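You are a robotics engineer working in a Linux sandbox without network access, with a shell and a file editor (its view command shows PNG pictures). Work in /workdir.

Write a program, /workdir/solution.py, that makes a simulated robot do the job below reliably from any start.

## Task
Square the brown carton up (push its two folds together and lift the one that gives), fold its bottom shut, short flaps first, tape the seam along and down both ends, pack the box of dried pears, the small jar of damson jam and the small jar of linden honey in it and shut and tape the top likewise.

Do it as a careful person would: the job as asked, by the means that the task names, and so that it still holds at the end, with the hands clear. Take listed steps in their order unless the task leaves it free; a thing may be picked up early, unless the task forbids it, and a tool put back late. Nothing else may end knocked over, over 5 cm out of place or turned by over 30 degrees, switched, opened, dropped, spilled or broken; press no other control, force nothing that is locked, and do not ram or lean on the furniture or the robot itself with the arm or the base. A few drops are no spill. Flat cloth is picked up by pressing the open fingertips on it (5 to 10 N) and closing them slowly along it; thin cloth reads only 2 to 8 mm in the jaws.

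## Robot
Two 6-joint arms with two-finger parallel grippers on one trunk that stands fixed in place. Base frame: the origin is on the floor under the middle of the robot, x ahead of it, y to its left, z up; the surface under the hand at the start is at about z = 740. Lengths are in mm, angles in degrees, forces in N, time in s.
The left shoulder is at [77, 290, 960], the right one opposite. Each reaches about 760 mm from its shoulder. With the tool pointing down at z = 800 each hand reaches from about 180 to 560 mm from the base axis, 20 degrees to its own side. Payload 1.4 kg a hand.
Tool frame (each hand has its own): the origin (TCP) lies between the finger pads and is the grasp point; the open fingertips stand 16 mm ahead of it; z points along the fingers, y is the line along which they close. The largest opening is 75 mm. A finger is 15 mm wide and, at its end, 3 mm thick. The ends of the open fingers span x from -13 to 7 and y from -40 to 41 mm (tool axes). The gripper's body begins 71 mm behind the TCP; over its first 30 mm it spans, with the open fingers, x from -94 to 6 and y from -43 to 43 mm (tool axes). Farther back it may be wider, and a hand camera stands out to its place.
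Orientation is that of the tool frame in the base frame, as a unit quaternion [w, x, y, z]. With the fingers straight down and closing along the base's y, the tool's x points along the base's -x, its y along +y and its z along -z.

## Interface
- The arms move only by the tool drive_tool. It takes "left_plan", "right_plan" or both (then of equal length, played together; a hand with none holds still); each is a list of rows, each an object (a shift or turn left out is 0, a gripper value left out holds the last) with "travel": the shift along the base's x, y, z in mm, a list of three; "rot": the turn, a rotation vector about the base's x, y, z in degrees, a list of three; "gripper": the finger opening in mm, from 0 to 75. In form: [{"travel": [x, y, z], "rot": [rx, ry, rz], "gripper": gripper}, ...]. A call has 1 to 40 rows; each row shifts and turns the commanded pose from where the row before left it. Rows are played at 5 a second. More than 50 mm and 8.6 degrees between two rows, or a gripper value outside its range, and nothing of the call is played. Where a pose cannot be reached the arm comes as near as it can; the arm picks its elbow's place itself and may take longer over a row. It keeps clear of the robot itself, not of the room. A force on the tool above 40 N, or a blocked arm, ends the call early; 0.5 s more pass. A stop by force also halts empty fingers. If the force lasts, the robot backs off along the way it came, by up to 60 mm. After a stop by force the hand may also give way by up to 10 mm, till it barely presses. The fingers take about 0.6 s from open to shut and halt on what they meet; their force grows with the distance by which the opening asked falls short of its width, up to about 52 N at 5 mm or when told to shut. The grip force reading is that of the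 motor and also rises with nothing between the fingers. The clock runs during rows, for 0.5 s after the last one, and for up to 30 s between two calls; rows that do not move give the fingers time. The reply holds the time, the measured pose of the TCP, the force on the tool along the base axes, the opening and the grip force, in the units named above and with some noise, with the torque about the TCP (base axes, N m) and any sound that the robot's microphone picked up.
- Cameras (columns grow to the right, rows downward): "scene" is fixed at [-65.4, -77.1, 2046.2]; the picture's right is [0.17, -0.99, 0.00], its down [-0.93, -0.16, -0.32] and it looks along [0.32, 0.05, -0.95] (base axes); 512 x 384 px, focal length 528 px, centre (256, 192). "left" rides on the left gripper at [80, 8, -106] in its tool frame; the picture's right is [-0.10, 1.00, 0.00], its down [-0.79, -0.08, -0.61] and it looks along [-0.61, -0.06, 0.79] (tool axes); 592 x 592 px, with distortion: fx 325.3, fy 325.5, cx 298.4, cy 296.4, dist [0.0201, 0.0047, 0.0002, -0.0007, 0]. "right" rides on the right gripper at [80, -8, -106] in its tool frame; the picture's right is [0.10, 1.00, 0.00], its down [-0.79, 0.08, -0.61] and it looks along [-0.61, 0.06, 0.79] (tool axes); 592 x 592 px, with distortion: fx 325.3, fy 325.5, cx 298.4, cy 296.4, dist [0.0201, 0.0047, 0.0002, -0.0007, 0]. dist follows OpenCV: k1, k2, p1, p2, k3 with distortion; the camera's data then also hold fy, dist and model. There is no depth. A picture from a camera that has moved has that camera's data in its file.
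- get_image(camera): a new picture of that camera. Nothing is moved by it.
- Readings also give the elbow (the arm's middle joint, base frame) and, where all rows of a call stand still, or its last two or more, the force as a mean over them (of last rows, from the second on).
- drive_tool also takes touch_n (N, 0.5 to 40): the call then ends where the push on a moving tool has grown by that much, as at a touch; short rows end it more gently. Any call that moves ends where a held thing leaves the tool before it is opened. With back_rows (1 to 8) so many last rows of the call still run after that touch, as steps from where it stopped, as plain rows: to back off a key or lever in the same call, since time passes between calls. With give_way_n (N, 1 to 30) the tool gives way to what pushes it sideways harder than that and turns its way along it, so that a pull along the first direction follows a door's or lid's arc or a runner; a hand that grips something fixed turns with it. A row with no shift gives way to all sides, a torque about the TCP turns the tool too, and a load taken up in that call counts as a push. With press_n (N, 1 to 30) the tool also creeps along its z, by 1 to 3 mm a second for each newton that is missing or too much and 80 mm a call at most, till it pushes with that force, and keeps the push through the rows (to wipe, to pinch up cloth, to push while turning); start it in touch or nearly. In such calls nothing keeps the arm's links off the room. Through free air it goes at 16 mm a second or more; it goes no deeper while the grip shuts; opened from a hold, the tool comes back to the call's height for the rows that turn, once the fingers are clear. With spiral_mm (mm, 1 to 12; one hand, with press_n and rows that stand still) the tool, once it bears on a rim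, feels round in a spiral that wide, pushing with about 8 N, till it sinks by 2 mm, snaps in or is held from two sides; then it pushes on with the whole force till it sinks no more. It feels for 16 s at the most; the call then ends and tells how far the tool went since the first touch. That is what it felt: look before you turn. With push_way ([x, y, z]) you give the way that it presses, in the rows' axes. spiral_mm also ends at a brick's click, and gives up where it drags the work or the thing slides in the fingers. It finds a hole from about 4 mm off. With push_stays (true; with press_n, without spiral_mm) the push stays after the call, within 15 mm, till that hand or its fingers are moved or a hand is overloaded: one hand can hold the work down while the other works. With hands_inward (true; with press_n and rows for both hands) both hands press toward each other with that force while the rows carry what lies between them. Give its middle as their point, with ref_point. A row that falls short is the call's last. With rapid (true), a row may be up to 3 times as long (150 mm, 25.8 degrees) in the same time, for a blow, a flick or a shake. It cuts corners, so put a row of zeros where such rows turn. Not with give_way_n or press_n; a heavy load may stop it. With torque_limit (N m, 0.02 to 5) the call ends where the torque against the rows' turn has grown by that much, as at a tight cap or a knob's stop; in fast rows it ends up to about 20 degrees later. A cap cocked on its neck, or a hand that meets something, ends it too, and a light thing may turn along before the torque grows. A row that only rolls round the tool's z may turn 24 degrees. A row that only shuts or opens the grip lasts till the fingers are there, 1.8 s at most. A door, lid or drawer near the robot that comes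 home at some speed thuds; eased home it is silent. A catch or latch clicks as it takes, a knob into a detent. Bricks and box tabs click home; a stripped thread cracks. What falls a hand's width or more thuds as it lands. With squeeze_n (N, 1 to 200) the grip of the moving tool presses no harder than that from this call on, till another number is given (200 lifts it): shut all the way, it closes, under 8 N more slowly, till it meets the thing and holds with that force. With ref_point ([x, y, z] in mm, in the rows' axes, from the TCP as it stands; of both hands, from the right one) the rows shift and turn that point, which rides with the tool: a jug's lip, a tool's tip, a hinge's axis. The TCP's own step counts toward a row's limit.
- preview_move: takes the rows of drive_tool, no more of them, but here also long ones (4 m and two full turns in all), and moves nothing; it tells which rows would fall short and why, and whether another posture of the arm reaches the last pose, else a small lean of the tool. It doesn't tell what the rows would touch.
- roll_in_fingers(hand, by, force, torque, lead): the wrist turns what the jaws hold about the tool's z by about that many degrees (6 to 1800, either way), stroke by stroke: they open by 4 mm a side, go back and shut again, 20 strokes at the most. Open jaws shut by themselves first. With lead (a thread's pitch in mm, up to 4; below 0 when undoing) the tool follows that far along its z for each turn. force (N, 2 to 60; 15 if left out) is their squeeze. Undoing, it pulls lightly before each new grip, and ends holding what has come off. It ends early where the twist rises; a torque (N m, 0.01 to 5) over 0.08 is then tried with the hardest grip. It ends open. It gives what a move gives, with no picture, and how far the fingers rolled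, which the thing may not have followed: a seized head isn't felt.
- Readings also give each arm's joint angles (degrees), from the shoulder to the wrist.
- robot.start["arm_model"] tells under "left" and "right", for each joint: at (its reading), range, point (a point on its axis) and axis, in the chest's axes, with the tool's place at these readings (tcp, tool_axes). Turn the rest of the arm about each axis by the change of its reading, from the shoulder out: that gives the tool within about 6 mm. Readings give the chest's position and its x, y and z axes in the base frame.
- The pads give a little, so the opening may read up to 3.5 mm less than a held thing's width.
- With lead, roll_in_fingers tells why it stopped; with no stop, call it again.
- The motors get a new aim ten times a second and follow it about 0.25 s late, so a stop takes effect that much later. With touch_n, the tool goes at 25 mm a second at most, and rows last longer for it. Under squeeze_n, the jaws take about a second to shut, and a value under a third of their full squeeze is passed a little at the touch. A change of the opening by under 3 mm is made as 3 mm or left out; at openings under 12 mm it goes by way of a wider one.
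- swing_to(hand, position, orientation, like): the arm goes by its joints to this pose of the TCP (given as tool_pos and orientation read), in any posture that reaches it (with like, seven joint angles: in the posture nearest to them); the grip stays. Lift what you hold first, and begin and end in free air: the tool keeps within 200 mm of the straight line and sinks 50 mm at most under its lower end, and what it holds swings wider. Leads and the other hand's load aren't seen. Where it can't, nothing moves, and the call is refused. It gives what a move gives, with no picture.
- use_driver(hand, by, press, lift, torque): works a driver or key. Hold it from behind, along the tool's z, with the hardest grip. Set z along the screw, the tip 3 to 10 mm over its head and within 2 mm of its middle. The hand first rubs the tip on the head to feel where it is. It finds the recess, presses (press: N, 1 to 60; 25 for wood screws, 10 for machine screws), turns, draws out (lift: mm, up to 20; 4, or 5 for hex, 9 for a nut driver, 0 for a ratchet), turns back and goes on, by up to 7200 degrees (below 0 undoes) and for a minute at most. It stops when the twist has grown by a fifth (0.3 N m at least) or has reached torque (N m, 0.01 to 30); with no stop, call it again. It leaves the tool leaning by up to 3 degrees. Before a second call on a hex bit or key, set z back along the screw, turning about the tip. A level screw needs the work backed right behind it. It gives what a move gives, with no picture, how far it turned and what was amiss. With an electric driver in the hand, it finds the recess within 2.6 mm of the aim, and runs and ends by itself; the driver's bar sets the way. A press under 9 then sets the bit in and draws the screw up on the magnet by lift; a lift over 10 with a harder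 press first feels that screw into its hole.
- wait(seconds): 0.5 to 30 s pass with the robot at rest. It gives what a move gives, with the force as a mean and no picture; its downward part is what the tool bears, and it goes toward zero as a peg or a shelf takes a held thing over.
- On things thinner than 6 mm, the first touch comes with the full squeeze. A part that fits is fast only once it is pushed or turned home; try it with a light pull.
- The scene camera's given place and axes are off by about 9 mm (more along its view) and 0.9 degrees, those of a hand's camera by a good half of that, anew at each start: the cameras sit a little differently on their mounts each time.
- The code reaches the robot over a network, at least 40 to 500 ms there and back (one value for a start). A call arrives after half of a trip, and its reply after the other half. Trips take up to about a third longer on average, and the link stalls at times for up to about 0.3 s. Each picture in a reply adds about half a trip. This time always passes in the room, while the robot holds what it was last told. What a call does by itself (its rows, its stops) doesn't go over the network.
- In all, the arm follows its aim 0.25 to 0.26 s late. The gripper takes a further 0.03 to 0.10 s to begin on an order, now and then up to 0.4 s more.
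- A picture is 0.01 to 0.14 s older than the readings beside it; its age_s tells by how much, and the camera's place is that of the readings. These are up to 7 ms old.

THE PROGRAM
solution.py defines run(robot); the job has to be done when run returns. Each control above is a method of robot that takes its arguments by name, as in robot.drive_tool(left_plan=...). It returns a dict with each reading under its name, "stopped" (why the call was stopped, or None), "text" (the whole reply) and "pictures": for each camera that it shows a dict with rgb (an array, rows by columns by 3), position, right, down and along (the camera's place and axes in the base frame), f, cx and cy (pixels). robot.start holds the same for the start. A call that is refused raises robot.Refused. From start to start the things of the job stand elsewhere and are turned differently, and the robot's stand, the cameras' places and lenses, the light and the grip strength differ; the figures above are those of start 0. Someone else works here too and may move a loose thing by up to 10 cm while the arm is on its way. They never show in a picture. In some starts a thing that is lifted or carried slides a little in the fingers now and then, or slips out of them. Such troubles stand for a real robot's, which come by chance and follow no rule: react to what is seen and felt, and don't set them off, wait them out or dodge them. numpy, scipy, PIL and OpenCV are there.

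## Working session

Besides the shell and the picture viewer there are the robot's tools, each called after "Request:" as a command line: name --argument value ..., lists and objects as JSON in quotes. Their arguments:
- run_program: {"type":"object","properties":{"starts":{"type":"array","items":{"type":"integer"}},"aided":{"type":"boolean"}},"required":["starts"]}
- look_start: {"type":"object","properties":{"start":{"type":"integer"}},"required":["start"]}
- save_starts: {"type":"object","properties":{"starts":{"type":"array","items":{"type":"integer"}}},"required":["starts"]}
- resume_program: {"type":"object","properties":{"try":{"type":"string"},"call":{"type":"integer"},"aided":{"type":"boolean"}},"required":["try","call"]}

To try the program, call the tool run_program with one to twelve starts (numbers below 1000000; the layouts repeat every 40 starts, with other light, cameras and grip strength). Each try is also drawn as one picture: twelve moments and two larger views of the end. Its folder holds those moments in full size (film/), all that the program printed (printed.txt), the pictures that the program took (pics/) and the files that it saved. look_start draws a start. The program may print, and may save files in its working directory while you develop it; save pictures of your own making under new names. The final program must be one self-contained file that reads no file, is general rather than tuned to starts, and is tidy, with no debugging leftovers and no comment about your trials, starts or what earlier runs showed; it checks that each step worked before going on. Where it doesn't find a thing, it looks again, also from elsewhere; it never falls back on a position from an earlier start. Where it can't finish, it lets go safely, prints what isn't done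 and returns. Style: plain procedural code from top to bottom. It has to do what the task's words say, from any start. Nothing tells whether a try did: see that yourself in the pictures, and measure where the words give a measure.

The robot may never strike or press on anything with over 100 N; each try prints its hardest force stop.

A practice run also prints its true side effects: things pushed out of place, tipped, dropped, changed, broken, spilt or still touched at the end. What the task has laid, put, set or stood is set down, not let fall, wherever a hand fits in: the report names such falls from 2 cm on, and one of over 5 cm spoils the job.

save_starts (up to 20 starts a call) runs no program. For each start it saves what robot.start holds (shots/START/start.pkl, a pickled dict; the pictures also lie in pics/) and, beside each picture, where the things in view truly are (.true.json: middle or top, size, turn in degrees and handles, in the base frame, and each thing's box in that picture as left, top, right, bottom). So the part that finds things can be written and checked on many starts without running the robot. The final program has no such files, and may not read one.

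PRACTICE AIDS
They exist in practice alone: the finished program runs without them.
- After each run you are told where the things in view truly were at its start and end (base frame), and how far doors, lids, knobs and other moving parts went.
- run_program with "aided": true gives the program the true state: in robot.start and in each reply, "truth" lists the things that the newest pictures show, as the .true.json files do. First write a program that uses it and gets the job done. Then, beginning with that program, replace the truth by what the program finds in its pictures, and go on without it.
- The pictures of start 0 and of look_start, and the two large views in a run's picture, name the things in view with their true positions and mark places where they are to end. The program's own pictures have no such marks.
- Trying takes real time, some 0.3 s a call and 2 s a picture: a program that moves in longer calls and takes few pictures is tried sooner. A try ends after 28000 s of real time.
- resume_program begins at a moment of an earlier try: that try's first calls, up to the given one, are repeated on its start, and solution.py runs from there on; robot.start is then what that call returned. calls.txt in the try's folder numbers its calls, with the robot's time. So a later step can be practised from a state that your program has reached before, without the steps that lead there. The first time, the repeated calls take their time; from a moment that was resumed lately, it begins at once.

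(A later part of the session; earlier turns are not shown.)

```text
truly, parts that move: brown carton left bottom flap turns from 90 (shut) to 0 (open) degrees: 0 at the start, -0.9 to 111.3 on the way, 88.6 at the end; brown carton front bottom flap turns from 90 (shut) to 0 (open) degrees: 0 at the start, -1.9 to 90.3 on the way, 52.8 at the end; brown carton back bottom flap turns from 90 (shut) to 0 (open) degrees: 0 at the start, -8.4 to 90.3 on the way, 52.1 at the end; brown carton left wall turns from 90 (shut) to 0 (open) degrees: 2 at the start, 2 to 135 on the way, 87.6 at the end; brown carton back wall turns from 90 (shut) to 0 (open) degrees: 178 at the start, 45 to 178 on the way, 92.4 at the end; brown carton left top flap turns from 90 (shut) to 0 (open) degrees: 0 at the start, 0 to 3.9 on the way, 1.2 at the end; brown carton front top flap turns from 90 (shut) to 0 (open) degrees: 0 at the start, -0.5 to 3.5 on the way, 1.3 at the end; brown carton back top flap turns from 90 (shut) to 0 (open) degrees: 0 at the start, -1 to 2.2 on the way, 1 at the end
Trouble in taping one half of the bottom: a move was stopped (stopped in row 1 (right hand): the held thing left the tool; the commanded pose is now the measured one).
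Trouble in taping one half of the bottom: the right hand finds no way to its work.
Trouble in taping one half of the bottom: the right hand finds no way to its work.
Trouble in taping one half of the bottom: the right hand finds no way to its work.
Not done: taping one half of the bottom, taping the other half of the bottom, turning the carton over, packing the box of dried pears, packing the jar of damson jam, packing the jar of linden honey, folding the top, taping one half of the top, taping the other half of the top, putting the tape gun back.

start 262: the program ran to its end; ended at 1795 s after 827 calls; force stops 0; side effects: none; picture: runs/111_start262/film.png
truly, at the start (base frame, mm): brown carton middle [487.0, -115.0, 742.0], turned -79.0 degrees; box of dried pears middle [614.0, 164.0, 770.0], turned -97.0 degrees; brown carton inside top [443.0, -124.0, 813.0], turned -79.0 degrees; small jar of damson jam middle [405.0, 133.0, 776.0], turned 2.0 degrees; small jar of linden honey middle [483.0, 239.0, 776.0], turned -126.0 degrees; brown carton left bottom flap middle [400.0, -101.0, 748.0], turned to 0.0 degrees (shut 90.0, open 0.0); brown carton front bottom flap middle [402.0, -132.0, 742.0], turned to 0.0 degrees (shut 90.0, open 0.0); brown carton left wall middle [481.0, -86.0, 748.0], turned to 2.0 degrees (shut 90.0, open 0.0); brown carton back bottom flap middle [429.0, -269.0, 751.0], turned to 0.0 degrees (shut 90.0, open 0.0); brown carton back wall middle [514.0, -252.0, 751.0], turned to 178.0 degrees (shut 90.0, open 0.0); brown carton left top flap middle [562.0, -70.0, 748.0], turned to 0.0 degrees (shut 90.0, open 0.0); brown carton front top flap middle [572.0, -98.0, 742.0], turned to 0.0 degrees (shut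 90.0, open 0.0); brown carton back top flap middle [599.0, -236.0, 751.0], turned to 0.0 degrees (shut 90.0, open 0.0); folded green t-shirt middle [427.0, 740.0, 771.0], turned -89.0 degrees; folded blue t-shirt middle [430.0, 745.0, 750.0], turned -91.0 degrees
truly, at the end (base frame, mm): brown carton middle [479.0, -27.0, 792.0], turned -56.0 degrees; brown carton back top flap middle [393.0, -92.0, 843.0], turned to 90.1 degrees (shut 90.0, open 0.0); brown carton right top flap middle [458.0, -125.0, 839.0], turned to 90.0 degrees (shut 90.0, open 0.0); brown carton back wall middle [364.0, -112.0, 792.0], turned to 92.5 degrees (shut 90.0, open 0.0); brown carton right wall middle [479.0, -154.0, 792.0], turned to 87.5 degrees (shut 90.0, open 0.0); red tape gun middle [485.0, -511.0, 769.0], turned 24.0 degrees; brown carton front top flap middle [450.0, -47.0, 843.0], turned to 90.3 degrees (shut 90.0, open 0.0); brown carton back bottom flap middle [393.0, -92.0, 742.0], turned to 90.0 degrees (shut 90.0, open 0.0); brown carton left top flap middle [385.0, -14.0, 839.0], turned to 90.0 degrees (shut 90.0, open 0.0); brown carton left wall middle [364.0, 15.0, 792.0], turned to 87.5 degrees (shut 90.0, open 0.0)
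truly, parts that move: brown carton left bottom flap turns from 90 (shut) to 0 (open) degrees: 0 at the start, -1.1 to 116.7 on the way, 89.7 at the end; brown carton front bottom flap turns from 90 (shut) to 0 (open) degrees: 0 at the start, -2.6 to 90.4 on the way, 90 at the end; brown carton left wall turns from 90 (shut) to 0 (open) degrees: 2 at the start, 2 to 135 on the way, 87.5 at the end; brown carton back bottom flap turns from 90 (shut) to 0 (open) degrees: 0 at the start, -7.8 to 90.3 on the way, 90 at the end; brown carton back wall turns from 90 (shut) to 0 (open) degrees: 178 at the start, 45 to 178 on the way, 92.5 at the end; brown carton left top flap turns from 90 (shut) to 0 (open) degrees: 0 at the start, 0 to 105.5 on the way, 90 at the end; brown carton front top flap turns from 90 (shut) to 0 (open) degrees: 0 at the start, -1.7 to 90.3 on the way, 90.3 at the end; brown carton back top flap turns from 90 (shut) to 0 (open) degrees: 0 at the start, -0.4 to 90.4 on the way, 90.1 at the end
The carton is packed, shut and taped.

start 263: the program ran to its end; ended at 1587 s after 797 calls; force stops 0; side effects: none; picture: runs/111_start263/film.png
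truly, at the start (base frame, mm): brown carton middle [429.0, -134.0, 742.0], turned -73.0 degrees; box of dried pears middle [542.0, 149.0, 770.0], turned 78.0 degrees; brown carton inside top [387.0, -147.0, 813.0], turned -73.0 degrees; small jar of damson jam middle [457.0, 63.0, 776.0], turned 172.0 degrees; small jar of linden honey middle [452.0, 193.0, 776.0], turned -30.0 degrees; brown carton left bottom flap middle [342.0, -129.0, 748.0], turned to 0.0 degrees (shut 90.0, open 0.0); brown carton front bottom flap middle [347.0, -159.0, 742.0], turned to 0.0 degrees (shut 90.0, open 0.0); brown carton left wall middle [421.0, -105.0, 748.0], turned to 2.0 degrees (shut 90.0, open 0.0); brown carton back bottom flap middle [387.0, -293.0, 751.0], turned to 0.0 degrees (shut 90.0, open 0.0); brown carton left top flap middle [500.0, -81.0, 748.0], turned to 0.0 degrees (shut 90.0, open 0.0); brown carton front top flap middle [512.0, -109.0, 742.0], turned to 0.0 degrees (shut 90.0, open 0.0); brown carton back wall middle [470.0, -268.0, 751.0], turned to 178.0 degrees (shut 90.0, open 0.0); brown carton back top flap middle [552.0, -243.0, 751.0], turned to 0.0 degrees (shut 90.0, open 0.0); folded green t-shirt middle [427.0, 740.0, 771.0], turned -89.0 degrees; folded blue t-shirt middle [430.0, 744.0, 750.0], turned -91.0 degrees; carton leaflet middle [737.0, -79.0, 873.0], turned -85.0 degrees
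truly, at the end (base frame, mm): brown carton middle [481.0, -22.0, 792.0], turned -56.0 degrees; brown carton back top flap middle [396.0, -88.0, 843.0], turned to 90.2 degrees (shut 90.0, open 0.0); brown carton back wall middle [366.0, -108.0, 792.0], turned to 92.7 degrees (shut 90.0, open 0.0); brown carton right top flap middle [460.0, -121.0, 839.0], turned to 90.0 degrees (shut 90.0, open 0.0); brown carton right wall middle [481.0, -149.0, 792.0], turned to 87.3 degrees (shut 90.0, open 0.0); brown carton front top flap middle [452.0, -42.0, 843.0], turned to 90.3 degrees (shut 90.0, open 0.0); brown carton back bottom flap middle [396.0, -88.0, 742.0], turned to 90.0 degrees (shut 90.0, open 0.0); brown carton left top flap middle [388.0, -9.0, 839.0], turned to 90.0 degrees (shut 90.0, open 0.0); brown carton left wall middle [367.0, 19.0, 792.0], turned to 87.3 degrees (shut 90.0, open 0.0); red tape gun middle [553.0, -473.0, 769.0], turned -3.0 degrees
truly, parts that move: brown carton left bottom flap turns from 90 (shut) to 0 (open) degrees: 0 at the start, -0.3 to 118.6 on the way, 89.7 at the end; brown carton front bottom flap turns from 90 (shut) to 0 (open) degrees: 0 at the start, -2.7 to 90.4 on the way, 90 at the end; brown carton left wall turns from 90 (shut) to 0 (open) degrees: 2 at the start, 2 to 135 on the way, 87.3 at the end; brown carton back bottom flap turns from 90 (shut) to 0 (open) degrees: 0 at the start, -6.1 to 90.3 on the way, 90 at the end; brown carton left top flap turns from 90 (shut) to 0 (open) degrees: 0 at the start, -0.3 to 98.9 on the way, 90 at the end; brown carton front top flap turns from 90 (shut) to 0 (open) degrees: 0 at the start, -1.5 to 90.3 on the way, 90.3 at the end; brown carton back wall turns from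 90 (shut) to 0 (open) degrees: 178 at the start, 45 to 178 on the way, 92.7 at the end; brown carton back top flap turns from 90 (shut) to 0 (open) degrees: 0 at the start, -0.9 to 90.3 on the way, 90.2 at the end
The carton is packed, shut and taped.

start 267: the program ran to its end; ended at 1616 s after 784 calls; force stops 0; side effects: none; picture: runs/111_start267/film.png
truly, at the start (base frame, mm): box of dried pears middle [357.0, 284.0, 770.0], turned 158.0 degrees; brown carton inside top [466.0, -112.0, 813.0], turned 172.0 degrees; small jar of damson jam middle [482.0, 98.0, 776.0], turned -28.0 degrees; small jar of linden honey middle [324.0, 196.0, 776.0], turned -164.0 degrees; brown carton back wall middle [321.0, -137.0, 751.0], turned to 178.0 degrees (shut 90.0, open 0.0); brown carton right wall middle [291.0, -132.0, 744.0], turned to 2.0 degrees (shut 90.0, open 0.0); brown carton back bottom flap middle [333.0, -51.0, 751.0], turned to 0.0 degrees (shut 90.0, open 0.0); brown carton back top flap middle [309.0, -222.0, 751.0], turned to 0.0 degrees (shut 90.0, open 0.0); brown carton right bottom flap middle [303.0, -51.0, 744.0], turned to -0.0 degrees (shut 90.0, open 0.0); brown carton right top flap middle [280.0, -214.0, 744.0], turned to -0.0 degrees (shut 90.0, open 0.0); brown carton front bottom flap middle [472.0, -71.0, 742.0], turned to 0.0 degrees (shut 90.0, open 0.0); brown carton front top flap middle [448.0, -242.0, 742.0], turned to 0.0 degrees (shut 90.0, open 0.0); brown carton left wall middle [490.0, -161.0, 748.0], turned to 2.0 degrees (shut 90.0, open 0.0); brown carton left bottom flap middle [501.0, -79.0, 748.0], turned to 0.0 degrees (shut 90.0, open 0.0); brown carton left top flap middle [478.0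, -242.0, 748.0], turned to 0.0 degrees (shut 90.0, open 0.0); red tape gun middle [409.0, -476.0, 769.0], turned 10.0 degrees
truly, at the end (base frame, mm): brown carton middle [479.0, -25.0, 792.0], turned -55.0 degrees; red tape gun middle [409.0, -476.0, 769.0], turned 10.0 degrees; brown carton back top flap middle [394.0, -93.0, 843.0], turned to 90.1 degrees (shut 90.0, open 0.0); brown carton back wall middle [365.0, -114.0, 792.0], turned to 92.7 degrees (shut 90.0, open 0.0); brown carton right top flap middle [459.0, -124.0, 839.0], turned to 90.0 degrees (shut 90.0, open 0.0); brown carton right wall middle [481.0, -153.0, 792.0], turned to 87.3 degrees (shut 90.0, open 0.0); brown carton front top flap middle [449.0, -46.0, 843.0], turned to 90.3 degrees (shut 90.0, open 0.0); brown carton back bottom flap middle [394.0, -93.0, 742.0], turned to 90.0 degrees (shut 90.0, open 0.0); brown carton left top flap middle [385.0, -15.0, 839.0], turned to 90.0 degrees (shut 90.0, open 0.0); brown carton left wall middle [363.0, 13.0, 792.0], turned to 87.3 degrees (shut 90.0, open 0.0)
truly, parts that move: brown carton back wall turns from 90 (shut) to 0 (open) degrees: 178 at the start, 45 to 178 on the way, 92.7 at the end; brown carton right wall turns from 90 (shut) to 0 (open) degrees: 2 at the start, 2 to 135 on the way, 87.3 at the end; brown carton back bottom flap turns from 90 (shut) to 0 (open) degrees: 0 at the start, -7.8 to 90.3 on the way, 90 at the end; brown carton back top flap turns from 90 (shut) to 0 (open) degrees: 0 at the start, -1 to 90.3 on the way, 90.1 at the end; brown carton right bottom flap turns from 90 (shut) to 0 (open) degrees: -0 at the start, -0.1 to 106.5 on the way, 89.7 at the end; brown carton right top flap turns from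 90 (shut) to 0 (open) degrees: -0 at the start, -0.1 to 105.9 on the way, 90 at the end; brown carton front bottom flap turns from 90 (shut) to 0 (open) degrees: 0 at the start, -1.7 to 90.3 on the way, 90 at the end; brown carton front top flap turns from 90 (shut) to 0 (open) degrees: 0 at the start, -1.5 to 90.3 on the way, 90.3 at the end
The carton is packed, shut and taped.

start 268: the program ran to its end; ended at 1921 s after 884 calls; force stops 0; side effects: none; picture: runs/111_start268/film.png
truly, at the start (base frame, mm): brown carton middle [494.0, -193.0, 742.0], turned -91.0 degrees; box of dried pears middle [579.0, 57.0, 770.0], turned -128.0 degrees; brown carton inside top [449.0, -192.0, 813.0], turned -91.0 degrees; small jar of damson jam middle [414.0, 66.0, 776.0], turned -50.0 degrees; small jar of linden honey middle [374.0, 229.0, 776.0], turned 14.0 degrees; brown carton left bottom flap middle [412.0, -162.0, 748.0], turned to 0.0 degrees (shut 90.0, open 0.0); brown carton front bottom flap middle [408.0, -192.0, 742.0], turned to 0.0 degrees (shut 90.0, open 0.0); brown carton back bottom flap middle [406.0, -332.0, 751.0], turned to 0.0 degrees (shut 90.0, open 0.0); brown carton left wall middle [494.0, -162.0, 748.0], turned to 2.0 degrees (shut 90.0, open 0.0); brown carton back wall middle [493.0, -332.0, 751.0], turned to 178.0 degrees (shut 90.0, open 0.0); brown carton left top flap middle [577.0, -163.0, 748.0], turned to 0.0 degrees (shut 90.0, open 0.0); brown carton front top flap middle [580.0, -193.0, 742.0], turned to 0.0 degrees (shut 90.0, open 0.0); folded green t-shirt middle [427.0, 690.0, 771.0], turned -89.0 degrees; brown carton back top flap middle [579.0, -333.0, 751.0], turned to 0.0 degrees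 (shut 90.0, open 0.0); folded blue t-shirt middle [430.0, 694.0, 750.0], turned -91.0 degrees; red tape gun middle [577.0, -503.0, 769.0], turned 1.0 degrees
truly, at the end (base frame, mm): brown carton middle [475.0, -28.0, 792.0], turned -57.0 degrees; brown carton back top flap middle [388.0, -92.0, 844.0], turned to 89.1 degrees (shut 90.0, open 0.0); brown carton right top flap middle [451.0, -126.0, 839.0], turned to 89.7 degrees (shut 90.0, open 0.0); brown carton back wall middle [358.0, -111.0, 792.0], turned to 92.7 degrees (shut 90.0, open 0.0); brown carton right wall middle [472.0, -155.0, 792.0], turned to 87.3 degrees (shut 90.0, open 0.0); brown carton front top flap middle [445.0, -48.0, 843.0], turned to 90.1 degrees (shut 90.0, open 0.0); brown carton back bottom flap middle [388.0, -92.0, 742.0], turned to 90.0 degrees (shut 90.0, open 0.0); brown carton left top flap middle [382.0, -13.0, 839.0], turned to 89.7 degrees (shut 90.0, open 0.0); brown carton left wall middle [361.0, 16.0, 792.0], turned to 87.3 degrees (shut 90.0, open 0.0); red tape gun middle [574.0, -500.0, 769.0], turned 1.0 degrees; folded green t-shirt middle [427.0, 690.0, 771.0], turned -89.0 degrees; folded blue t-shirt middle [430.0, 694.0, 750.0], turned -91.0 degrees
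truly, parts that move: brown carton left bottom flap turns from 90 (shut) to 0 (open) degrees: 0 at the start, -0.4 to 119.3 on the way, 89.7 at the end; brown carton front bottom flap turns from 90 (shut) to 0 (open) degrees: 0 at the start, -1 to 90.4 on the way, 90 at the end; brown carton back bottom flap turns from 90 (shut) to 0 (open) degrees: 0 at the start, -6.2 to 90.3 on the way, 90 at the end; brown carton left wall turns from 90 (shut) to 0 (open) degrees: 2 at the start, 2 to 135 on the way, 87.3 at the end; brown carton back wall turns from 90 (shut) to 0 (open) degrees: 178 at the start, 45 to 178 on the way, 92.7 at the end; brown carton left top flap turns from 90 (shut) to 0 (open) degrees: 0 at the start, -0.8 to 105.8 on the way, 89.7 at the end; brown carton front top flap turns from 90 (shut) to 0 (open) degrees: 0 at the start, -1.5 to 90.3 on the way, 90.1 at the end; brown carton back top flap turns from 90 (shut) to 0 (open) degrees: 0 at the start, -0.8 to 90.4 on the way, 89.1 at the end
Trouble in taping the other half of the top: a move was stopped (stopped in row 11 (right hand): the held thing left the tool; the commanded pose is now the measured one).
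The carton is packed, shut and taped.

start 270: the program ran to its end; ended at 1833 s after 898 calls; force stops 0; side effects: none; picture: runs/111_start270/film.png
truly, at the start (base frame, mm): brown carton middle [483.0, -134.0, 742.0], turned -67.0 degrees; box of dried pears middle [506.0, 229.0, 770.0], turned -172.0 degrees; brown carton inside top [442.0, -151.0, 813.0], turned -67.0 degrees; small jar of damson jam middle [462.0, 111.0, 776.0], turned -37.0 degrees; small jar of linden honey middle [349.0, 219.0, 776.0], turned 36.0 degrees; brown carton left bottom flap middle [396.0, -138.0, 748.0], turned to 0.0 degrees (shut 90.0, open 0.0); brown carton front bottom flap middle [404.0, -167.0, 742.0], turned to 0.0 degrees (shut 90.0, open 0.0); brown carton left wall middle [472.0, -106.0, 748.0], turned to 2.0 degrees (shut 90.0, open 0.0); brown carton back bottom flap middle [457.0, -297.0, 751.0], turned to 0.0 degrees (shut 90.0, open 0.0); brown carton back wall middle [537.0, -263.0, 751.0], turned to 178.0 degrees (shut 90.0, open 0.0); brown carton left top flap middle [548.0, -75.0, 748.0], turned to 0.0 degrees (shut 90.0, open 0.0); brown carton front top flap middle [563.0, -101.0, 742.0], turned to 0.0 degrees (shut 90.0, open 0.0); folded green t-shirt middle [427.0, 740.0, 771.0], turned -89.0 degrees; folded blue t-shirt middle [430.0, 745.0, 750.0], turned -91.0 degrees; brown carton back top flap middle [617.0, -230.0, 751.0], turned to 0.0 degrees (shut 90.0, open 0.0); red tape gun middle [515.0, -450.0, 769.0], turned 19.0 degrees
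truly, at the end (base frame, mm): brown carton middle [472.0, -27.0, 792.0], turned -55.0 degrees; brown carton back top flap middle [387.0, -93.0, 843.0], turned to 90.3 degrees (shut 90.0, open 0.0); brown carton right top flap middle [452.0, -125.0, 839.0], turned to 90.0 degrees (shut 90.0, open 0.0); brown carton back wall middle [358.0, -114.0, 792.0], turned to 92.6 degrees (shut 90.0, open 0.0); brown carton right wall middle [474.0, -154.0, 792.0], turned to 87.4 degrees (shut 90.0, open 0.0); red tape gun middle [508.0, -452.0, 769.0], turned 22.0 degrees; brown carton front top flap middle [443.0, -47.0, 843.0], turned to 90.3 degrees (shut 90.0, open 0.0); brown carton back bottom flap middle [387.0, -93.0, 742.0], turned to 90.0 degrees (shut 90.0, open 0.0); brown carton left top flap middle [379.0, -15.0, 839.0], turned to 90.0 degrees (shut 90.0, open 0.0); brown carton left wall middle [357.0, 13.0, 792.0], turned to 87.4 degrees (shut 90.0, open 0.0)
truly, parts that move: brown carton left bottom flap turns from 90 (shut) to 0 (open) degrees: 0 at the start, -1 to 116.6 on the way, 89.7 at the end; brown carton front bottom flap turns from 90 (shut) to 0 (open) degrees: 0 at the start, -2.1 to 90.3 on the way, 90 at the end; brown carton left wall turns from 90 (shut) to 0 (open) degrees: 2 at the start, 2 to 135 on the way, 87.4 at the end; brown carton back bottom flap turns from 90 (shut) to 0 (open) degrees: 0 at the start, -11.2 to 90.3 on the way, 90 at the end; brown carton back wall turns from 90 (shut) to 0 (open) degrees: 178 at the start, 45 to 178 on the way, 92.6 at the end; brown carton left top flap turns from 90 (shut) to 0 (open) degrees: 0 at the start, -0.4 to 99.3 on the way, 90 at the end; brown carton front top flap turns from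 90 (shut) to 0 (open) degrees: 0 at the start, -1.7 to 90.3 on the way, 90.3 at the end; brown carton back top flap turns from 90 (shut) to 0 (open) degrees: 0 at the start, -0.4 to 90.3 on the way, 90.3 at the end
Trouble in packing the box of dried pears: a move was stopped (stopped in row 5 (left hand): the held thing left the tool; the commanded pose is now the measured one).
Trouble in taping the other half of the top: a move was stopped (stopped in row 28 (right hand): the held thing left the tool; the commanded pose is now the measured one).
The carton is packed, shut and taped.

start 271: the program ran to its end; ended at 2025 s after 939 calls; force stops 0; side effects: none; picture: runs/111_start271/film.png
truly, at the start (base frame, mm): box of dried pears middle [621.0, 5.0, 770.0], turned -87.0 degrees; brown carton inside top [299.0, -246.0, 813.0], turned -26.0 degrees; small jar of damson jam middle [381.0, 143.0, 776.0], turned -168.0 degrees; small jar of linden honey middle [448.0, -17.0, 776.0], turned -40.0 degrees; brown carton left bottom flap middle [255.0, -268.0, 748.0], turned to 0.0 degrees (shut 90.0, open 0.0); brown carton front bottom flap middle [281.0, -284.0, 742.0], turned to 0.0 degrees (shut 90.0, open 0.0); brown carton left wall middle [291.0, -193.0, 748.0], turned to 2.0 degrees (shut 90.0, open 0.0); brown carton back bottom flap middle [407.0, -345.0, 751.0], turned to 0.0 degrees (shut 90.0, open 0.0); brown carton back wall middle [444.0, -267.0, 751.0], turned to 178.0 degrees (shut 90.0, open 0.0); brown carton left top flap middle [326.0, -119.0, 748.0], turned to 0.0 degrees (shut 90.0, open 0.0); brown carton front top flap middle [355.0, -128.0, 742.0], turned to 0.0 degrees (shut 90.0, open 0.0); brown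 carton back top flap middle [481.0, -189.0, 751.0], turned to 0.0 degrees (shut 90.0, open 0.0); folded green t-shirt middle [377.0, 690.0, 771.0], turned -89.0 degrees; folded blue t-shirt middle [380.0, 694.0, 750.0], turned -91.0 degrees; red tape gun middle [505.0, -563.0, 769.0], turned 10.0 degrees
truly, at the end (base frame, mm): brown carton middle [473.0, -26.0, 792.0], turned -56.0 degrees; brown carton back top flap middle [388.0, -93.0, 843.0], turned to 90.3 degrees (shut 90.0, open 0.0); brown carton right top flap middle [452.0, -125.0, 839.0], turned to 90.0 degrees (shut 90.0, open 0.0); brown carton back wall middle [358.0, -113.0, 792.0], turned to 92.6 degrees (shut 90.0, open 0.0); brown carton right wall middle [473.0, -154.0, 792.0], turned to 87.4 degrees (shut 90.0, open 0.0); brown carton front top flap middle [444.0, -47.0, 843.0], turned to 90.3 degrees (shut 90.0, open 0.0); brown carton back bottom flap middle [388.0, -93.0, 742.0], turned to 90.0 degrees (shut 90.0, open 0.0); brown carton left top flap middle [380.0, -14.0, 839.0], turned to 90.0 degrees (shut 90.0, open 0.0); brown carton left wall middle [358.0, 14.0, 792.0], turned to 87.4 degrees (shut 90.0, open 0.0); red tape gun middle [501.0, -566.0, 769.0], turned 11.0 degrees; folded green t-shirt middle [377.0, 690.0, 771.0], turned -89.0 degrees
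truly, parts that move: brown carton left bottom flap turns from 90 (shut) to 0 (open) degrees: 0 at the start, -1.1 to 115.5 on the way, 89.7 at the end; brown carton front bottom flap turns from 90 (shut) to 0 (open) degrees: 0 at the start, -3.6 to 90.4 on the way, 90 at the end; brown carton left wall turns from 90 (shut) to 0 (open) degrees: 2 at the start, 2 to 135 on the way, 87.4 at the end; brown carton back bottom flap turns from 90 (shut) to 0 (open) degrees: 0 at the start, -7.4 to 90.3 on the way, 90 at the end; brown carton back wall turns from 90 (shut) to 0 (open) degrees: 178 at the start, 45 to 178 on the way, 92.6 at the end; brown carton left top flap turns from 90 (shut) to 0 (open) degrees: 0 at the start, -0.4 to 106.2 on the way, 90 at the end; brown carton front top flap turns from 90 (shut) to 0 (open) degrees: 0 at the start, -1.5 to 90.3 on the way, 90.3 at the end; brown carton back top flap turns from 90 (shut) to 0 (open) degrees: 0 at the start, -1.3 to 90.3 on the way, 90.3 at the end
Trouble in taping one half of the top: a move was stopped (stopped in row 6 (right hand): the held thing left the tool; the commanded pose is now the measured one).
The carton is packed, shut and taped.

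start 272: the program ran to its end; ended at 1686 s after 808 calls; force stops 0; side effects: none; picture: runs/111_start272/film.png
truly, at the start (base frame, mm): brown carton middle [448.0, -226.0, 742.0], turned -74.0 degrees; box of dried pears middle [639.0, -15.0, 770.0], turned -83.0 degrees; brown carton inside top [405.0, -238.0, 813.0], turned -74.0 degrees; small jar of damson jam middle [379.0, -24.0, 776.0], turned -124.0 degrees; small jar of linden honey middle [364.0, 171.0, 776.0], turned -79.0 degrees; brown carton left bottom flap middle [360.0, -219.0, 748.0], turned to 0.0 degrees (shut 90.0, open 0.0); brown carton front bottom flap middle [364.0, -249.0, 742.0], turned to 0.0 degrees (shut 90.0, open 0.0); brown carton left wall middle [439.0, -197.0, 748.0], turned to 2.0 degrees (shut 90.0, open 0.0); brown carton back bottom flap middle [402.0, -384.0, 751.0], turned to 0.0 degrees (shut 90.0, open 0.0); brown carton back wall middle [485.0, -360.0, 751.0], turned to 178.0 degrees (shut 90.0, open 0.0); brown carton left top flap middle [519.0, -174.0, 748.0], turned to 0.0 degrees (shut 90.0, open 0.0); brown carton front top flap middle [531.0, -202.0, 742.0], turned to 0.0 degrees (shut 90.0, open 0.0); brown carton back top flap middle [568.0, -337.0, 751.0], turned to 0.0 degrees (shut 90.0, open 0.0); folded green t-shirt middle [477.0, 640.0, 771.0], turned -89.0 degrees; folded blue t-shirt middle [480.0, 644.0, 750.0], turned -91.0 degrees; red tape gun middle [503.0, -538.0, 769.0], turned 19.0 degrees
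truly, at the end (base frame, mm): brown carton middle [475.0, -35.0, 792.0], turned -56.0 degrees; brown carton back top flap middle [389.0, -100.0, 843.0], turned to 89.9 degrees (shut 90.0, open 0.0); brown carton right top flap middle [453.0, -133.0, 839.0], turned to 90.0 degrees (shut 90.0, open 0.0); brown carton back wall middle [359.0, -120.0, 792.0], turned to 92.7 degrees (shut 90.0, open 0.0); brown carton right wall middle [474.0, -162.0, 792.0], turned to 87.3 degrees (shut 90.0, open 0.0); brown carton front top flap middle [445.0, -54.0, 843.0], turned to 90.3 degrees (shut 90.0, open 0.0); brown carton back bottom flap middle [389.0, -100.0, 742.0], turned to 90.0 degrees (shut 90.0, open 0.0); brown carton left top flap middle [382.0, -21.0, 839.0], turned to 90.0 degrees (shut 90.0, open 0.0); red tape gun middle [498.0, -543.0, 769.0], turned 20.0 degrees; brown carton left wall middle [360.0, 7.0, 792.0], turned to 87.3 degrees (shut 90.0, open 0.0); folded green t-shirt middle [477.0, 640.0, 771.0], turned -89.0 degrees; folded blue t-shirt middle [480.0, 644.0, 750.0], turned -91.0 degrees
truly, parts that move: brown carton left bottom flap turns from 90 (shut) to 0 (open) degrees: 0 at the start, -1 to 114.5 on the way, 89.7 at the end; brown carton front bottom flap turns from 90 (shut) to 0 (open) degrees: 0 at the start, -2 to 90.4 on the way, 90 at the end; brown carton left wall turns from 90 (shut) to 0 (open) degrees: 2 at the start, 2 to 135 on the way, 87.3 at the end; brown carton back bottom flap turns from 90 (shut) to 0 (open) degrees: 0 at the start, -6.1 to 90.3 on the way, 90 at the end; brown carton back wall turns from 90 (shut) to 0 (open) degrees: 178 at the start, 45 to 178 on the way, 92.7 at the end; brown carton left top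 flap turns from 90 (shut) to 0 (open) degrees: 0 at the start, 0 to 106.8 on the way, 90 at the end; brown carton front top flap turns from 90 (shut) to 0 (open) degrees: 0 at the start, -1.5 to 90.3 on the way, 90.3 at the end; brown carton back top flap turns from 90 (shut) to 0 (open) degrees: 0 at the start, -1.3 to 90.3 on the way, 89.9 at the end
The carton is packed, shut and taped.

start 273: the program ran to its end; ended at 1710 s after 819 calls; force stops 0; side effects: none; picture: runs/111_start273/film.png
truly, at the start (base frame, mm): brown carton middle [419.0, -98.0, 742.0], turned -95.0 degrees; box of dried pears middle [577.0, 199.0, 770.0], turned 129.0 degrees; brown carton inside top [374.0, -94.0, 813.0], turned -95.0 degrees; small jar of damson jam middle [408.0, 193.0, 776.0], turned 154.0 degrees; small jar of linden honey middle [531.0, 58.0, 776.0], turned -155.0 degrees; brown carton front bottom flap middle [333.0, -90.0, 742.0], turned to 0.0 degrees (shut 90.0, open 0.0); brown carton left bottom flap middle [339.0, -61.0, 748.0], turned to 0.0 degrees (shut 90.0, open 0.0); brown carton back bottom flap middle [320.0, -230.0, 751.0], turned to 0.0 degrees (shut 90.0, open 0.0); brown carton left wall middle [421.0, -68.0, 748.0], turned to 2.0 degrees (shut 90.0, open 0.0); brown carton back wall middle [406.0, -238.0, 751.0], turned to 178.0 degrees (shut 90.0, open 0.0); brown carton left top flap middle [504.0, -76.0, 748.0], turned to 0.0 degrees (shut 90.0, open 0.0); brown carton front top flap middle [505.0, -106.0, 742.0], turned to 0.0 degrees (shut 90.0, open 0.0); brown carton back top flap middle [492.0, -246.0, 751.0], turned to 0.0 degrees (shut 90.0, open 0.0)
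truly, at the end (base frame, mm): brown carton middle [479.0, -29.0, 792.0], turned -56.0 degrees; brown carton back top flap middle [393.0, -94.0, 843.0], turned to 90.2 degrees (shut 90.0, open 0.0); brown carton right top flap middle [457.0, -127.0, 839.0], turned to 89.9 degrees (shut 90.0, open 0.0); brown carton back wall middle [364.0, -114.0, 792.0], turned to 92.8 degrees (shut 90.0, open 0.0); brown carton right wall middle [478.0, -156.0, 792.0], turned to 87.2 degrees (shut 90.0, open 0.0); brown carton front top flap middle [450.0, -49.0, 843.0], turned to 90.2 degrees (shut 90.0, open 0.0); brown carton back bottom flap middle [393.0, -94.0, 742.0], turned to 90.0 degrees (shut 90.0, open 0.0); brown carton left top flap middle [386.0, -16.0, 839.0], turned to 89.9 degrees (shut 90.0, open 0.0); brown carton left wall middle [365.0, 13.0, 792.0], turned to 87.2 degrees (shut 90.0, open 0.0); red tape gun middle [552.0, -551.0, 769.0], turned 13.0 degrees
truly, parts that move: brown carton front bottom flap turns from 90 (shut) to 0 (open) degrees: 0 at the start, -3 to 90.3 on the way, 90 at the end; brown carton left bottom flap turns from 90 (shut) to 0 (open) degrees: 0 at the start, -1.4 to 114 on the way, 89.7 at the end; brown carton back bottom flap turns from 90 (shut) to 0 (open) degrees: 0 at the start, -4.9 to 90.3 on the way, 90 at the end; brown carton left wall turns from 90 (shut) to 0 (open) degrees: 2 at the start, 2 to 135 on the way, 87.2 at the end; brown carton back wall turns from 90 (shut) to 0 (open) degrees: 178 at the start, 45 to 178 on the way, 92.8 at the end; brown carton left top flap turns from 90 (shut) to 0 (open) degrees: 0 at the start, -0.3 to 106.4 on the way, 89.9 at the end; brown carton front top flap turns from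 90 (shut) to 0 (open) degrees: 0 at the start, -1.5 to 90.3 on the way, 90.2 at the end; brown carton back top flap turns from 90 (shut) to 0 (open) degrees: 0 at the start, -1.1 to 90.4 on the way, 90.2 at the end
The carton is packed, shut and taped.

start 274: the program ran to its end; ended at 1659 s after 832 calls; force stops 0; side effects: none; picture: runs/111_start274/film.png
truly, at the start (base frame, mm): brown carton middle [423.0, -118.0, 742.0], turned -85.0 degrees; box of dried pears middle [530.0, 55.0, 770.0], turned -166.0 degrees; brown carton inside top [378.0, -122.0, 813.0], turned -85.0 degrees; small jar of damson jam middle [385.0, 73.0, 776.0], turned 164.0 degrees; small jar of linden honey middle [377.0, 215.0, 776.0], turned 98.0 degrees; brown carton left bottom flap middle [338.0, -95.0, 748.0], turned to 0.0 degrees (shut 90.0, open 0.0); brown carton front bottom flap middle [337.0, -125.0, 742.0], turned to 0.0 degrees (shut 90.0, open 0.0); brown carton back bottom flap middle [349.0, -265.0, 751.0], turned to 0.0 degrees (shut 90.0, open 0.0); brown carton left wall middle [420.0, -88.0, 748.0], turned to 2.0 degrees (shut 90.0, open 0.0); brown carton back wall middle [435.0, -257.0, 751.0], turned to 178.0 degrees (shut 90.0, open 0.0); brown carton left top flap middle [502.0, -81.0, 748.0], turned to 0.0 degrees (shut 90.0, open 0.0); brown carton front top flap middle [509.0, -111.0, 742.0], turned to 0.0 degrees (shut 90.0, open 0.0); brown carton back top flap middle [521.0, -250.0, 751.0], turned to 0.0 degrees (shut 90.0, open 0.0)
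truly, at the end (base frame, mm): brown carton middle [480.0, -25.0, 792.0], turned -55.0 degrees; brown carton back top flap middle [395.0, -92.0, 844.0], turned to 89.2 degrees (shut 90.0, open 0.0); brown carton back wall middle [366.0, -113.0, 792.0], turned to 92.6 degrees (shut 90.0, open 0.0); brown carton right top flap middle [460.0, -124.0, 839.0], turned to 89.8 degrees (shut 90.0, open 0.0); brown carton right wall middle [482.0, -152.0, 792.0], turned to 87.4 degrees (shut 90.0, open 0.0); brown carton front top flap middle [451.0, -46.0, 843.0], turned to 90.1 degrees (shut 90.0, open 0.0); brown carton back bottom flap middle [395.0, -92.0, 742.0], turned to 90.0 degrees (shut 90.0, open 0.0); brown carton left top flap middle [386.0, -14.0, 839.0], turned to 89.8 degrees (shut 90.0, open 0.0); brown carton left wall middle [364.0, 14.0, 792.0], turned to 87.4 degrees (shut 90.0, open 0.0); red tape gun middle [535.0, -557.0, 769.0], turned 14.0 degrees; folded green t-shirt middle [427.0, 690.0, 771.0], turned -89.0 degrees
truly, parts that move: brown carton left bottom flap turns from 90 (shut) to 0 (open) degrees: 0 at the start, -0.8 to 116.6 on the way, 89.7 at the end; brown carton front bottom flap turns from 90 (shut) to 0 (open) degrees: 0 at the start, -2.8 to 90.3 on the way, 90 at the end; brown carton back bottom flap turns from 90 (shut) to 0 (open) degrees: 0 at the start, -9.2 to 90.3 on the way, 90 at the end; brown carton left wall turns from 90 (shut) to 0 (open) degrees: 2 at the start, 2 to 135 on the way, 87.4 at the end; brown carton back wall turns from 90 (shut) to 0 (open) degrees: 178 at the start, 45 to 178 on the way, 92.6 at the end; brown carton left top flap turns from 90 (shut) to 0 (open) degrees: 0 at the start, -0.1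 to 102.7 on the way, 89.8 at the end; brown carton front top flap turns from 90 (shut) to 0 (open) degrees: 0 at the start, -1.7 to 90.3 on the way, 90.1 at the end; brown carton back top flap turns from 90 (shut) to 0 (open) degrees: 0 at the start, -0.8 to 90.4 on the way, 89.2 at the end
Trouble in packing the box of dried pears: a move was stopped (stopped in row 5 (left hand): the held thing left the tool; the commanded pose is now the measured one).
The carton is packed, shut and taped.
```

```bash
cd /workdir; cat dev/f.py | grep -v '^\s*dbg'
```

```text
# ---------------------------------------------------------------- taping

ROLLER = vec(141.5, -50.5, 29)                       # the gun's roller, in the axes of the lying gun


def gun_grasps(pose, way, places, tilts):
    """Grasps of the gun's handle with the hand's camera behind it (-1), or over its nose as needed for taping (1).

    On an overturned gun, the broad side of the fingers keeps behind the side plate."""
    nose = turn(UP, pose[2]) @ X
    return [grasp_at(pose, vec(along, -18 * ROOM["face"], 7), frame(nose * np.tan(np.radians(tilt)) - UP, way * nose), TIP)
            for along in places for tilt in tilts if ROOM["face"] and (max(way, ROOM["face"]) > 0 or along < tilt - 105)]


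def off_carton(*waypoints):
    """Whether the hand keeps clear of the standing carton."""
    points = np.vstack([HAND @ w["R"].T + w["p"] for w in waypoints]) - spot_of(ROOM["carton"])
    return (np.abs(points @ turn(UP, ROOM["carton"][2])) > (120, 90, ROOM["clear"] - TABLE - 15)).any(1).all()


def gun_stand():
    """Where the gun lies between its uses: clear of the work, and turned so that the right hand can take it for taping."""
    return vec(ROOM["work"] - 5, -550, 42)


def gun_on_end():
    return rolling(vec(ROOM["work"] + 25, -420, -68), 0, 0, 48, 100)


def hold_gun(foot, axes):
    """Note where the gun's foot and axes are in those of the right hand."""
    ROOM["held"], ARM["right"]["load"] = (foot, axes), (3.8, foot + axes @ vec(10, 0, 29))


def lay_gun(robot, goal):
    go(robot, right=holding_gun(goal, 16), speed=70, exact=True)
    go(robot, right=holding_gun(goal, -1), speed=25)
    let_go(robot, "right", 55)
    ROOM["gun"], ROOM["astray"]["gun"] = goal, False


def carry_gun(robot, goal):
    """Carry the held gun close over the table, as far toward a pose as the arm allows, and lay it down."""
    start, angle = ROOM["gun"], wrap(goal[2] - ROOM["gun"][2])
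    courses = [np.linspace(start, (*(start + share * (goal - start))[:2], start[2] + part * whole), 9) + np.outer((0, 2, 3, 3, 3, 3, 3, 2, 0), bow * X)
               for share in (1, 0.6, 0.3) for part in (1, 0.6, 0.3, 0) for whole in (angle, angle - np.copysign(360, angle))
               for bow in (0, 6, 12) if abs(whole) < 250]
    course = max(courses, key=lambda poses: min(2, margin("right", *[holding_gun(p, 18) for p in poses])))
    go(robot, right=[holding_gun(p, 18) for p in course], speed=70, spin=25)
    lay_gun(robot, course[-1])


def nudge_gun(robot):
    """Draw the gun nearer with a fingertip on its roll or behind its handle, or behind its roll if it stands on an edge."""
    pose, ahead = ROOM["gun"], unit(outward("right", ROOM["gun"]))
    across, hub = turn(UP, pose[2]) @ Y, spot_of(pose, ROLL * (1, ROOM["face"], 1) + 55 * UP)
    behind, pull = np.copysign(1, across @ ahead) * across, vec(ROOM["work"] + 10, -470, hub[2]) - hub
    point = spot_of(pose, (-70, -18 * ROOM["face"], 15)) if ROOM["face"] else spot_of(pose, (35, 0, 80)) + 25 * behind

    def options():
        for dip in range(83, 54, -7) if ROOM["face"] else ():
            on, end = (at(hub + 25 * unit(pull) + share * pull, tool(bearing(ahead), dip), 0, -7 * UP) for share in (0, 0.85))
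            yield [moved(on, 30 * UP, 0), *dragging([on, end], 4), moved(end), moved(end, 50 * UP)]
        for dip, roll in itertools.product(range(83, 40, -7), (0, 90 * np.sign(-across @ ahead))):
            start, end = point + (32 + 30 * (behind @ ahead) / np.tan(np.radians(dip))) * behind, point - 85 * unit(behind + 0.7 * ahead)
            yield [at(tip, tool(bearing(ahead), dip, roll), 0) for tip in (start + 50 * UP, start, end, end + 12 * behind + 60 * UP)]

    ROOM["astray"]["gun"] = True
    follow_paths(robot, {"right": first_fit("right", options(), 3)}, TABLE + 260)


def tip_gun(robot):
    """Take the gun that stands on an edge by its roll or handle, lead it to a free place, and lean it over onto its side plate."""
    pose, (hub, roll, handle, corners) = ROOM["gun"], ROOM["lie"]
    pivot, holds = roll * X - 27 * hub, ((roll - 2 * hub, 38), (handle, 6))
    for swerve, tilt, way, (point, depth) in itertools.product(around(0, -180, 180, 30), around(0, -48, 48, 12), (1, -1), holds):
        R = frame(X * np.tan(np.radians(tilt)) - UP, way * X)
        tcp, start, end = point - depth * R @ UP, vec(*spot_of(pose, pivot)[:2], pose[2]), vec(ROOM["work"] + 30, -460, pose[2] + swerve)
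        path = [at(spot_of(p), turn(UP, p[2]) @ turn(np.cross(hub, UP), lean) @ R, spot=(pivot - tcp) @ R)
                for p, lean in ((start, 0), (end - swerve * UP, 0), (end - swerve / 2 * UP, 0), (end, 0), (end, 25), (end, 50))]
        whole = [backed(path[0], 50, 75), *path, backed(path[-1], 50)]
        if cdist(HAND[HAND[:, 2] < -58], (corners - tcp) @ R).min() > 28 and off_carton(*whole) and margin("right", *whole) > 3:
            ROOM["astray"]["gun"] = True
            travel(robot, TABLE + 260, right=whole[0])
            go(robot, right=path[0], speed=28)
            if grip(robot, "right", 0, 30) > 20:
                go(robot, right=path, speed=60, spin=20)
            let_go(robot, "right", ARM["right"]["gap"] / 2 + 37)
            return
    nudge_gun(robot)


def flip_gun(robot):
    """Turn the overturned gun over its nose: it pivots in slack fingers while it leans on the table, and is held fast between."""
    def tipped(angle, lean, lift):
        cos, sin = np.cos(np.radians(angle)), np.sin(np.radians(angle))
        place = pose - np.interp(angle, (48, 132), (0, 38)) * UP
        W = turn(UP, place[2]) @ turn(X, np.interp(angle, (48, 90, 132), (0, 25, 0)))
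        height = 29 * abs(cos) + 12 * sin - (W @ turn(Y, angle) @ (ROLLER * (1, ROOM["face"], 1) - handle))[2] + lift
        return at(spot_of(place, handle * (cos, 1, 0) + height * UP), W @ turn(Y, 21 - lean) @ axes.T, spot=foot + axes @ handle)

    if not pick(robot, "gun", lambda place: gun_grasps(place, -1, (-102,), (21,))):
        raise Trouble("the overturned tape gun is out of reach")
    pose, (foot, axes), handle = ROOM["gun"], ROOM["held"], vec(-110, -18 * ROOM["face"], 29)
    for weight, squeeze, steps in ((2, 6, ((0, 21, 0), (48, 33, 0))), (3.8, 200, ((48, 33, 14), (132, -51, 14))), (2, 6, ((132, -51, 0), (180, -15, 0)))):
        ARM["right"]["load"] = (weight, TIP)
        grip(robot, "right", 0, squeeze)
        go(robot, right=[tipped(*step) for step in np.linspace(*steps, 7)], speed=70, spin=25)
    let_go(robot, "right", 55)


def move_gun(robot, goal):
    """Bring the lying gun to a pose, the right way up."""
    def grasps(pose):
        ways = gun_grasps(pose, -1, (-60, -80, -100), around(15, -15, 45, 6)) + gun_grasps(pose, 1, (-52, -80), around(1, -23, 13, 6))
        return sorted(filter(off_carton, ways), key=lambda w: -min(4, margin("right", carried(w, pose, aim), carried(w, pose, aim, 18))) // 4)

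    if ROOM["astray"].get("gun"):
        seek_gun(robot)
    for _ in range(12):
        aim = goal if ROOM["face"] > 0 else vec(400, -458, -99)
        if not ROOM["face"]:
            tip_gun(robot)
        elif length((ROOM["gun"] - aim)[:2]) < 22 and abs(wrap(ROOM["gun"][2] - aim[2])) < 7:
            if ROOM["face"] > 0:
                return
            flip_gun(robot)
        elif pick(robot, "gun", grasps):
            carry_gun(robot, aim)
        else:
            nudge_gun(robot)
        seek_gun(robot)
    raise Trouble("the tape gun could not be brought to its place")


def raise_gun(robot, pose):
    """Take the gun for taping, turn it nose down close over the table, and lift it beside the carton."""
    if not pick(robot, "gun", lambda place: gun_grasps(place, 1, (-52,), (1, 6, -4, 11))):
        raise Trouble("the tape gun is out of reach")
    check_gun(robot)
    go(robot, right=holding_gun(ROOM["gun"], 30), speed=60)
    go(robot, right=swing("right", gun_on_end()), speed=120)
    check_gun(robot)
    go(robot, right=gun_ready(pose), speed=90)


def rolling(pose, hinge, along, height, pitch, forward=0, down=0, aside=0):
    """The gun's roller at a place along the seam and above the flaps' folds, its nose pitched down."""
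    W, (foot, axes) = turn(UP, pose[2]), ROOM["held"]
    return at(spot_of(pose, (along, aside, hinge + height)), W @ turn(Y, pitch) @ turn(X, 90) @ axes.T, None,
              W @ vec(forward, 0, -down), foot + axes @ ROLLER)


def shift_roller(error):
    """Note that the roller lies this far from where it was reckoned to be, as the gun has turned or slid in the fingers."""
    foot, axes = ROOM["held"]
    reckoned = foot + axes @ ROLLER
    found = reckoned + ARM["right"]["R"].T @ error
    axes = twist(np.degrees(np.cross(unit(reckoned), unit(found)))) @ axes
    ROOM["held"] = (found - axes @ ROLLER, axes)


def aim_roller(robot, pose, hinge):
    """Hold the roller beyond the seam's far end, where the left camera sees how far off the seam it is."""
    before = take(robot, "left")
    for _ in range(3):
        hover = rolling(pose, hinge, 130, 36, 100)
        go(robot, right=[hover] * 3, speed=80)
        error = find_roller(before, take(robot, "left"), where("right", hover["spot"]), turn(UP, pose[2]))
        if error is None:
            return
        shift_roller(error)
        if length(error) < 12:
            return


def tape_seam(robot, pose, hinge):
    """With the left hand holding the flaps shut, roll tape up the far end and along the seam past its middle.

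    Gives how often the tape was heard to unreel on the end wall."""
    def on_flaps(along, height, opening=None, down=0):
        return at(spot_of(pose, (along, 0, hinge + height)), tool(pose[2], 54), opening, -down * UP)

    def roll(*steps):
        return both(robot, *[against("left", rolling(pose, hinge, *step)) for step in steps], speed=40, spin=20).count("rip")

    travel(robot, TABLE + hinge + 80, left=on_flaps(-35, 62, 66))
    go(robot, left=[on_flaps(-35, *step) for step in ((36, 66), (20, 60, 6), (8, 55, 10), (8, 55, 16))], speed=40)
    if where("left")[2] > TABLE + hinge + 20:
        raise Trouble("the flaps do not lie flat")
    aim_roller(robot, pose, hinge)
    go(robot, right=[rolling(pose, hinge, *step) for step in ((150, 20, 102), (150, -30, 104), (134, -46, 108))], speed=80, exact=True)
    rips, seam = 0, turn(UP, pose[2]) @ X
    for force, aside in ((5, 0), (6.5, -8), (8, 8)):
        if rips < 2:
            rips += roll(*[(along, -46, 108, -push, 0, aside) for along, push in ((122, 0), (116, 2), (116, force))])
            shift_roller(seam * np.clip((spot_of(pose, 116 * X) - where("right", ARM["right"]["goal"]["spot"])) @ seam, -20, 20))
            rips += roll((116, -8, 108, -force, 0, aside), (120, -8, 108, 0, 0, aside))
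    roll((122, 12, 106), (108, 24, 102), (94, 24, 98), (92, 16, 98, 0, 2), (92, 16, 98, 0, 5))
    roll((24, 16, 98, -1, 5))
    go(robot, left=[on_flaps(-35, 8), on_flaps(-35, 18), on_flaps(-76, 18), on_flaps(-76, 8, 55, 8)], speed=60)
    roll((-22, 16, 98, -1, 5))
    go(robot, right=[rolling(pose, hinge, *step) for step in ((-20, 45, 100), (110, 45, 100, 0, 0, -40))] + [gun_ready(pose)], speed=90)
    go(robot, left=[on_flaps(-76, 8), raised("left", on_flaps(-76, 60), 0)], speed=60)
    return rips


def lower_gun(robot):
    check_gun(robot)
    go(robot, right=gun_on_end(), speed=90)
    go(robot, right=swing("right", holding_gun(gun_stand(), 30)), speed=120)
    lay_gun(robot, gun_stand())


def check_gun(robot):
    """See how the gun sits in the fingers."""
    seen = find_held_gun(take(robot, "right"), ROOM["held"])
    if seen is None or ARM["right"]["gap"] < 15:
        raise Trouble("the tape gun slipped from the fingers")
    hold_gun(*seen)


def holding_gun(pose, lift):
    """The waypoint at which the held gun lies level above a pose."""
    return at(spot_of(pose, lift * UP), turn(UP, pose[2]) @ ROOM["held"][1].T, spot=ROOM["held"][0])


def tape(robot, upright, second):
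    """Tape one half of the seam that is on top and down its end; for the second half, turn the carton round first."""
    hinge, ROOM["clear"] = HINGE[upright], TABLE + HINGE[upright] + 70
    move_gun(robot, gun_stand())
    pose = turn_carton(robot, upright, work_pose()) if second else look_standing(robot, upright, FOLDED)
    raise_gun(robot, pose)
    ROOM["rips", upright, second] = ROOM.get(("rips", upright, second), 0) + tape_seam(robot, pose, hinge)
    lower_gun(robot)
    pose = look_standing(robot, upright, SHUT)
    top, wanted = (hinge + BOARD) * UP, np.arange(8) >= (0 if second else 4)
    seen = tape_seen(ROOM["views"], pose, top, Y)
    if not seen[wanted].all():
        seen |= tape_seen(look(robot, spot_of(pose, top), 400, 42, aside=15, height=TABLE + hinge + 60), pose, top, Y)
    if not seen[wanted].all() or not ROOM["rips", upright, second]:
        raise Trouble("the tape did not stick all along")
    if not second:
        ROOM["carton"] = pose + (0, 0, 180)


def gun_ready(pose):
    """The gun held nose down beside the carton's far end."""
    return rolling(pose, HINGE[False], 150, 10, 100, aside=-110)
```

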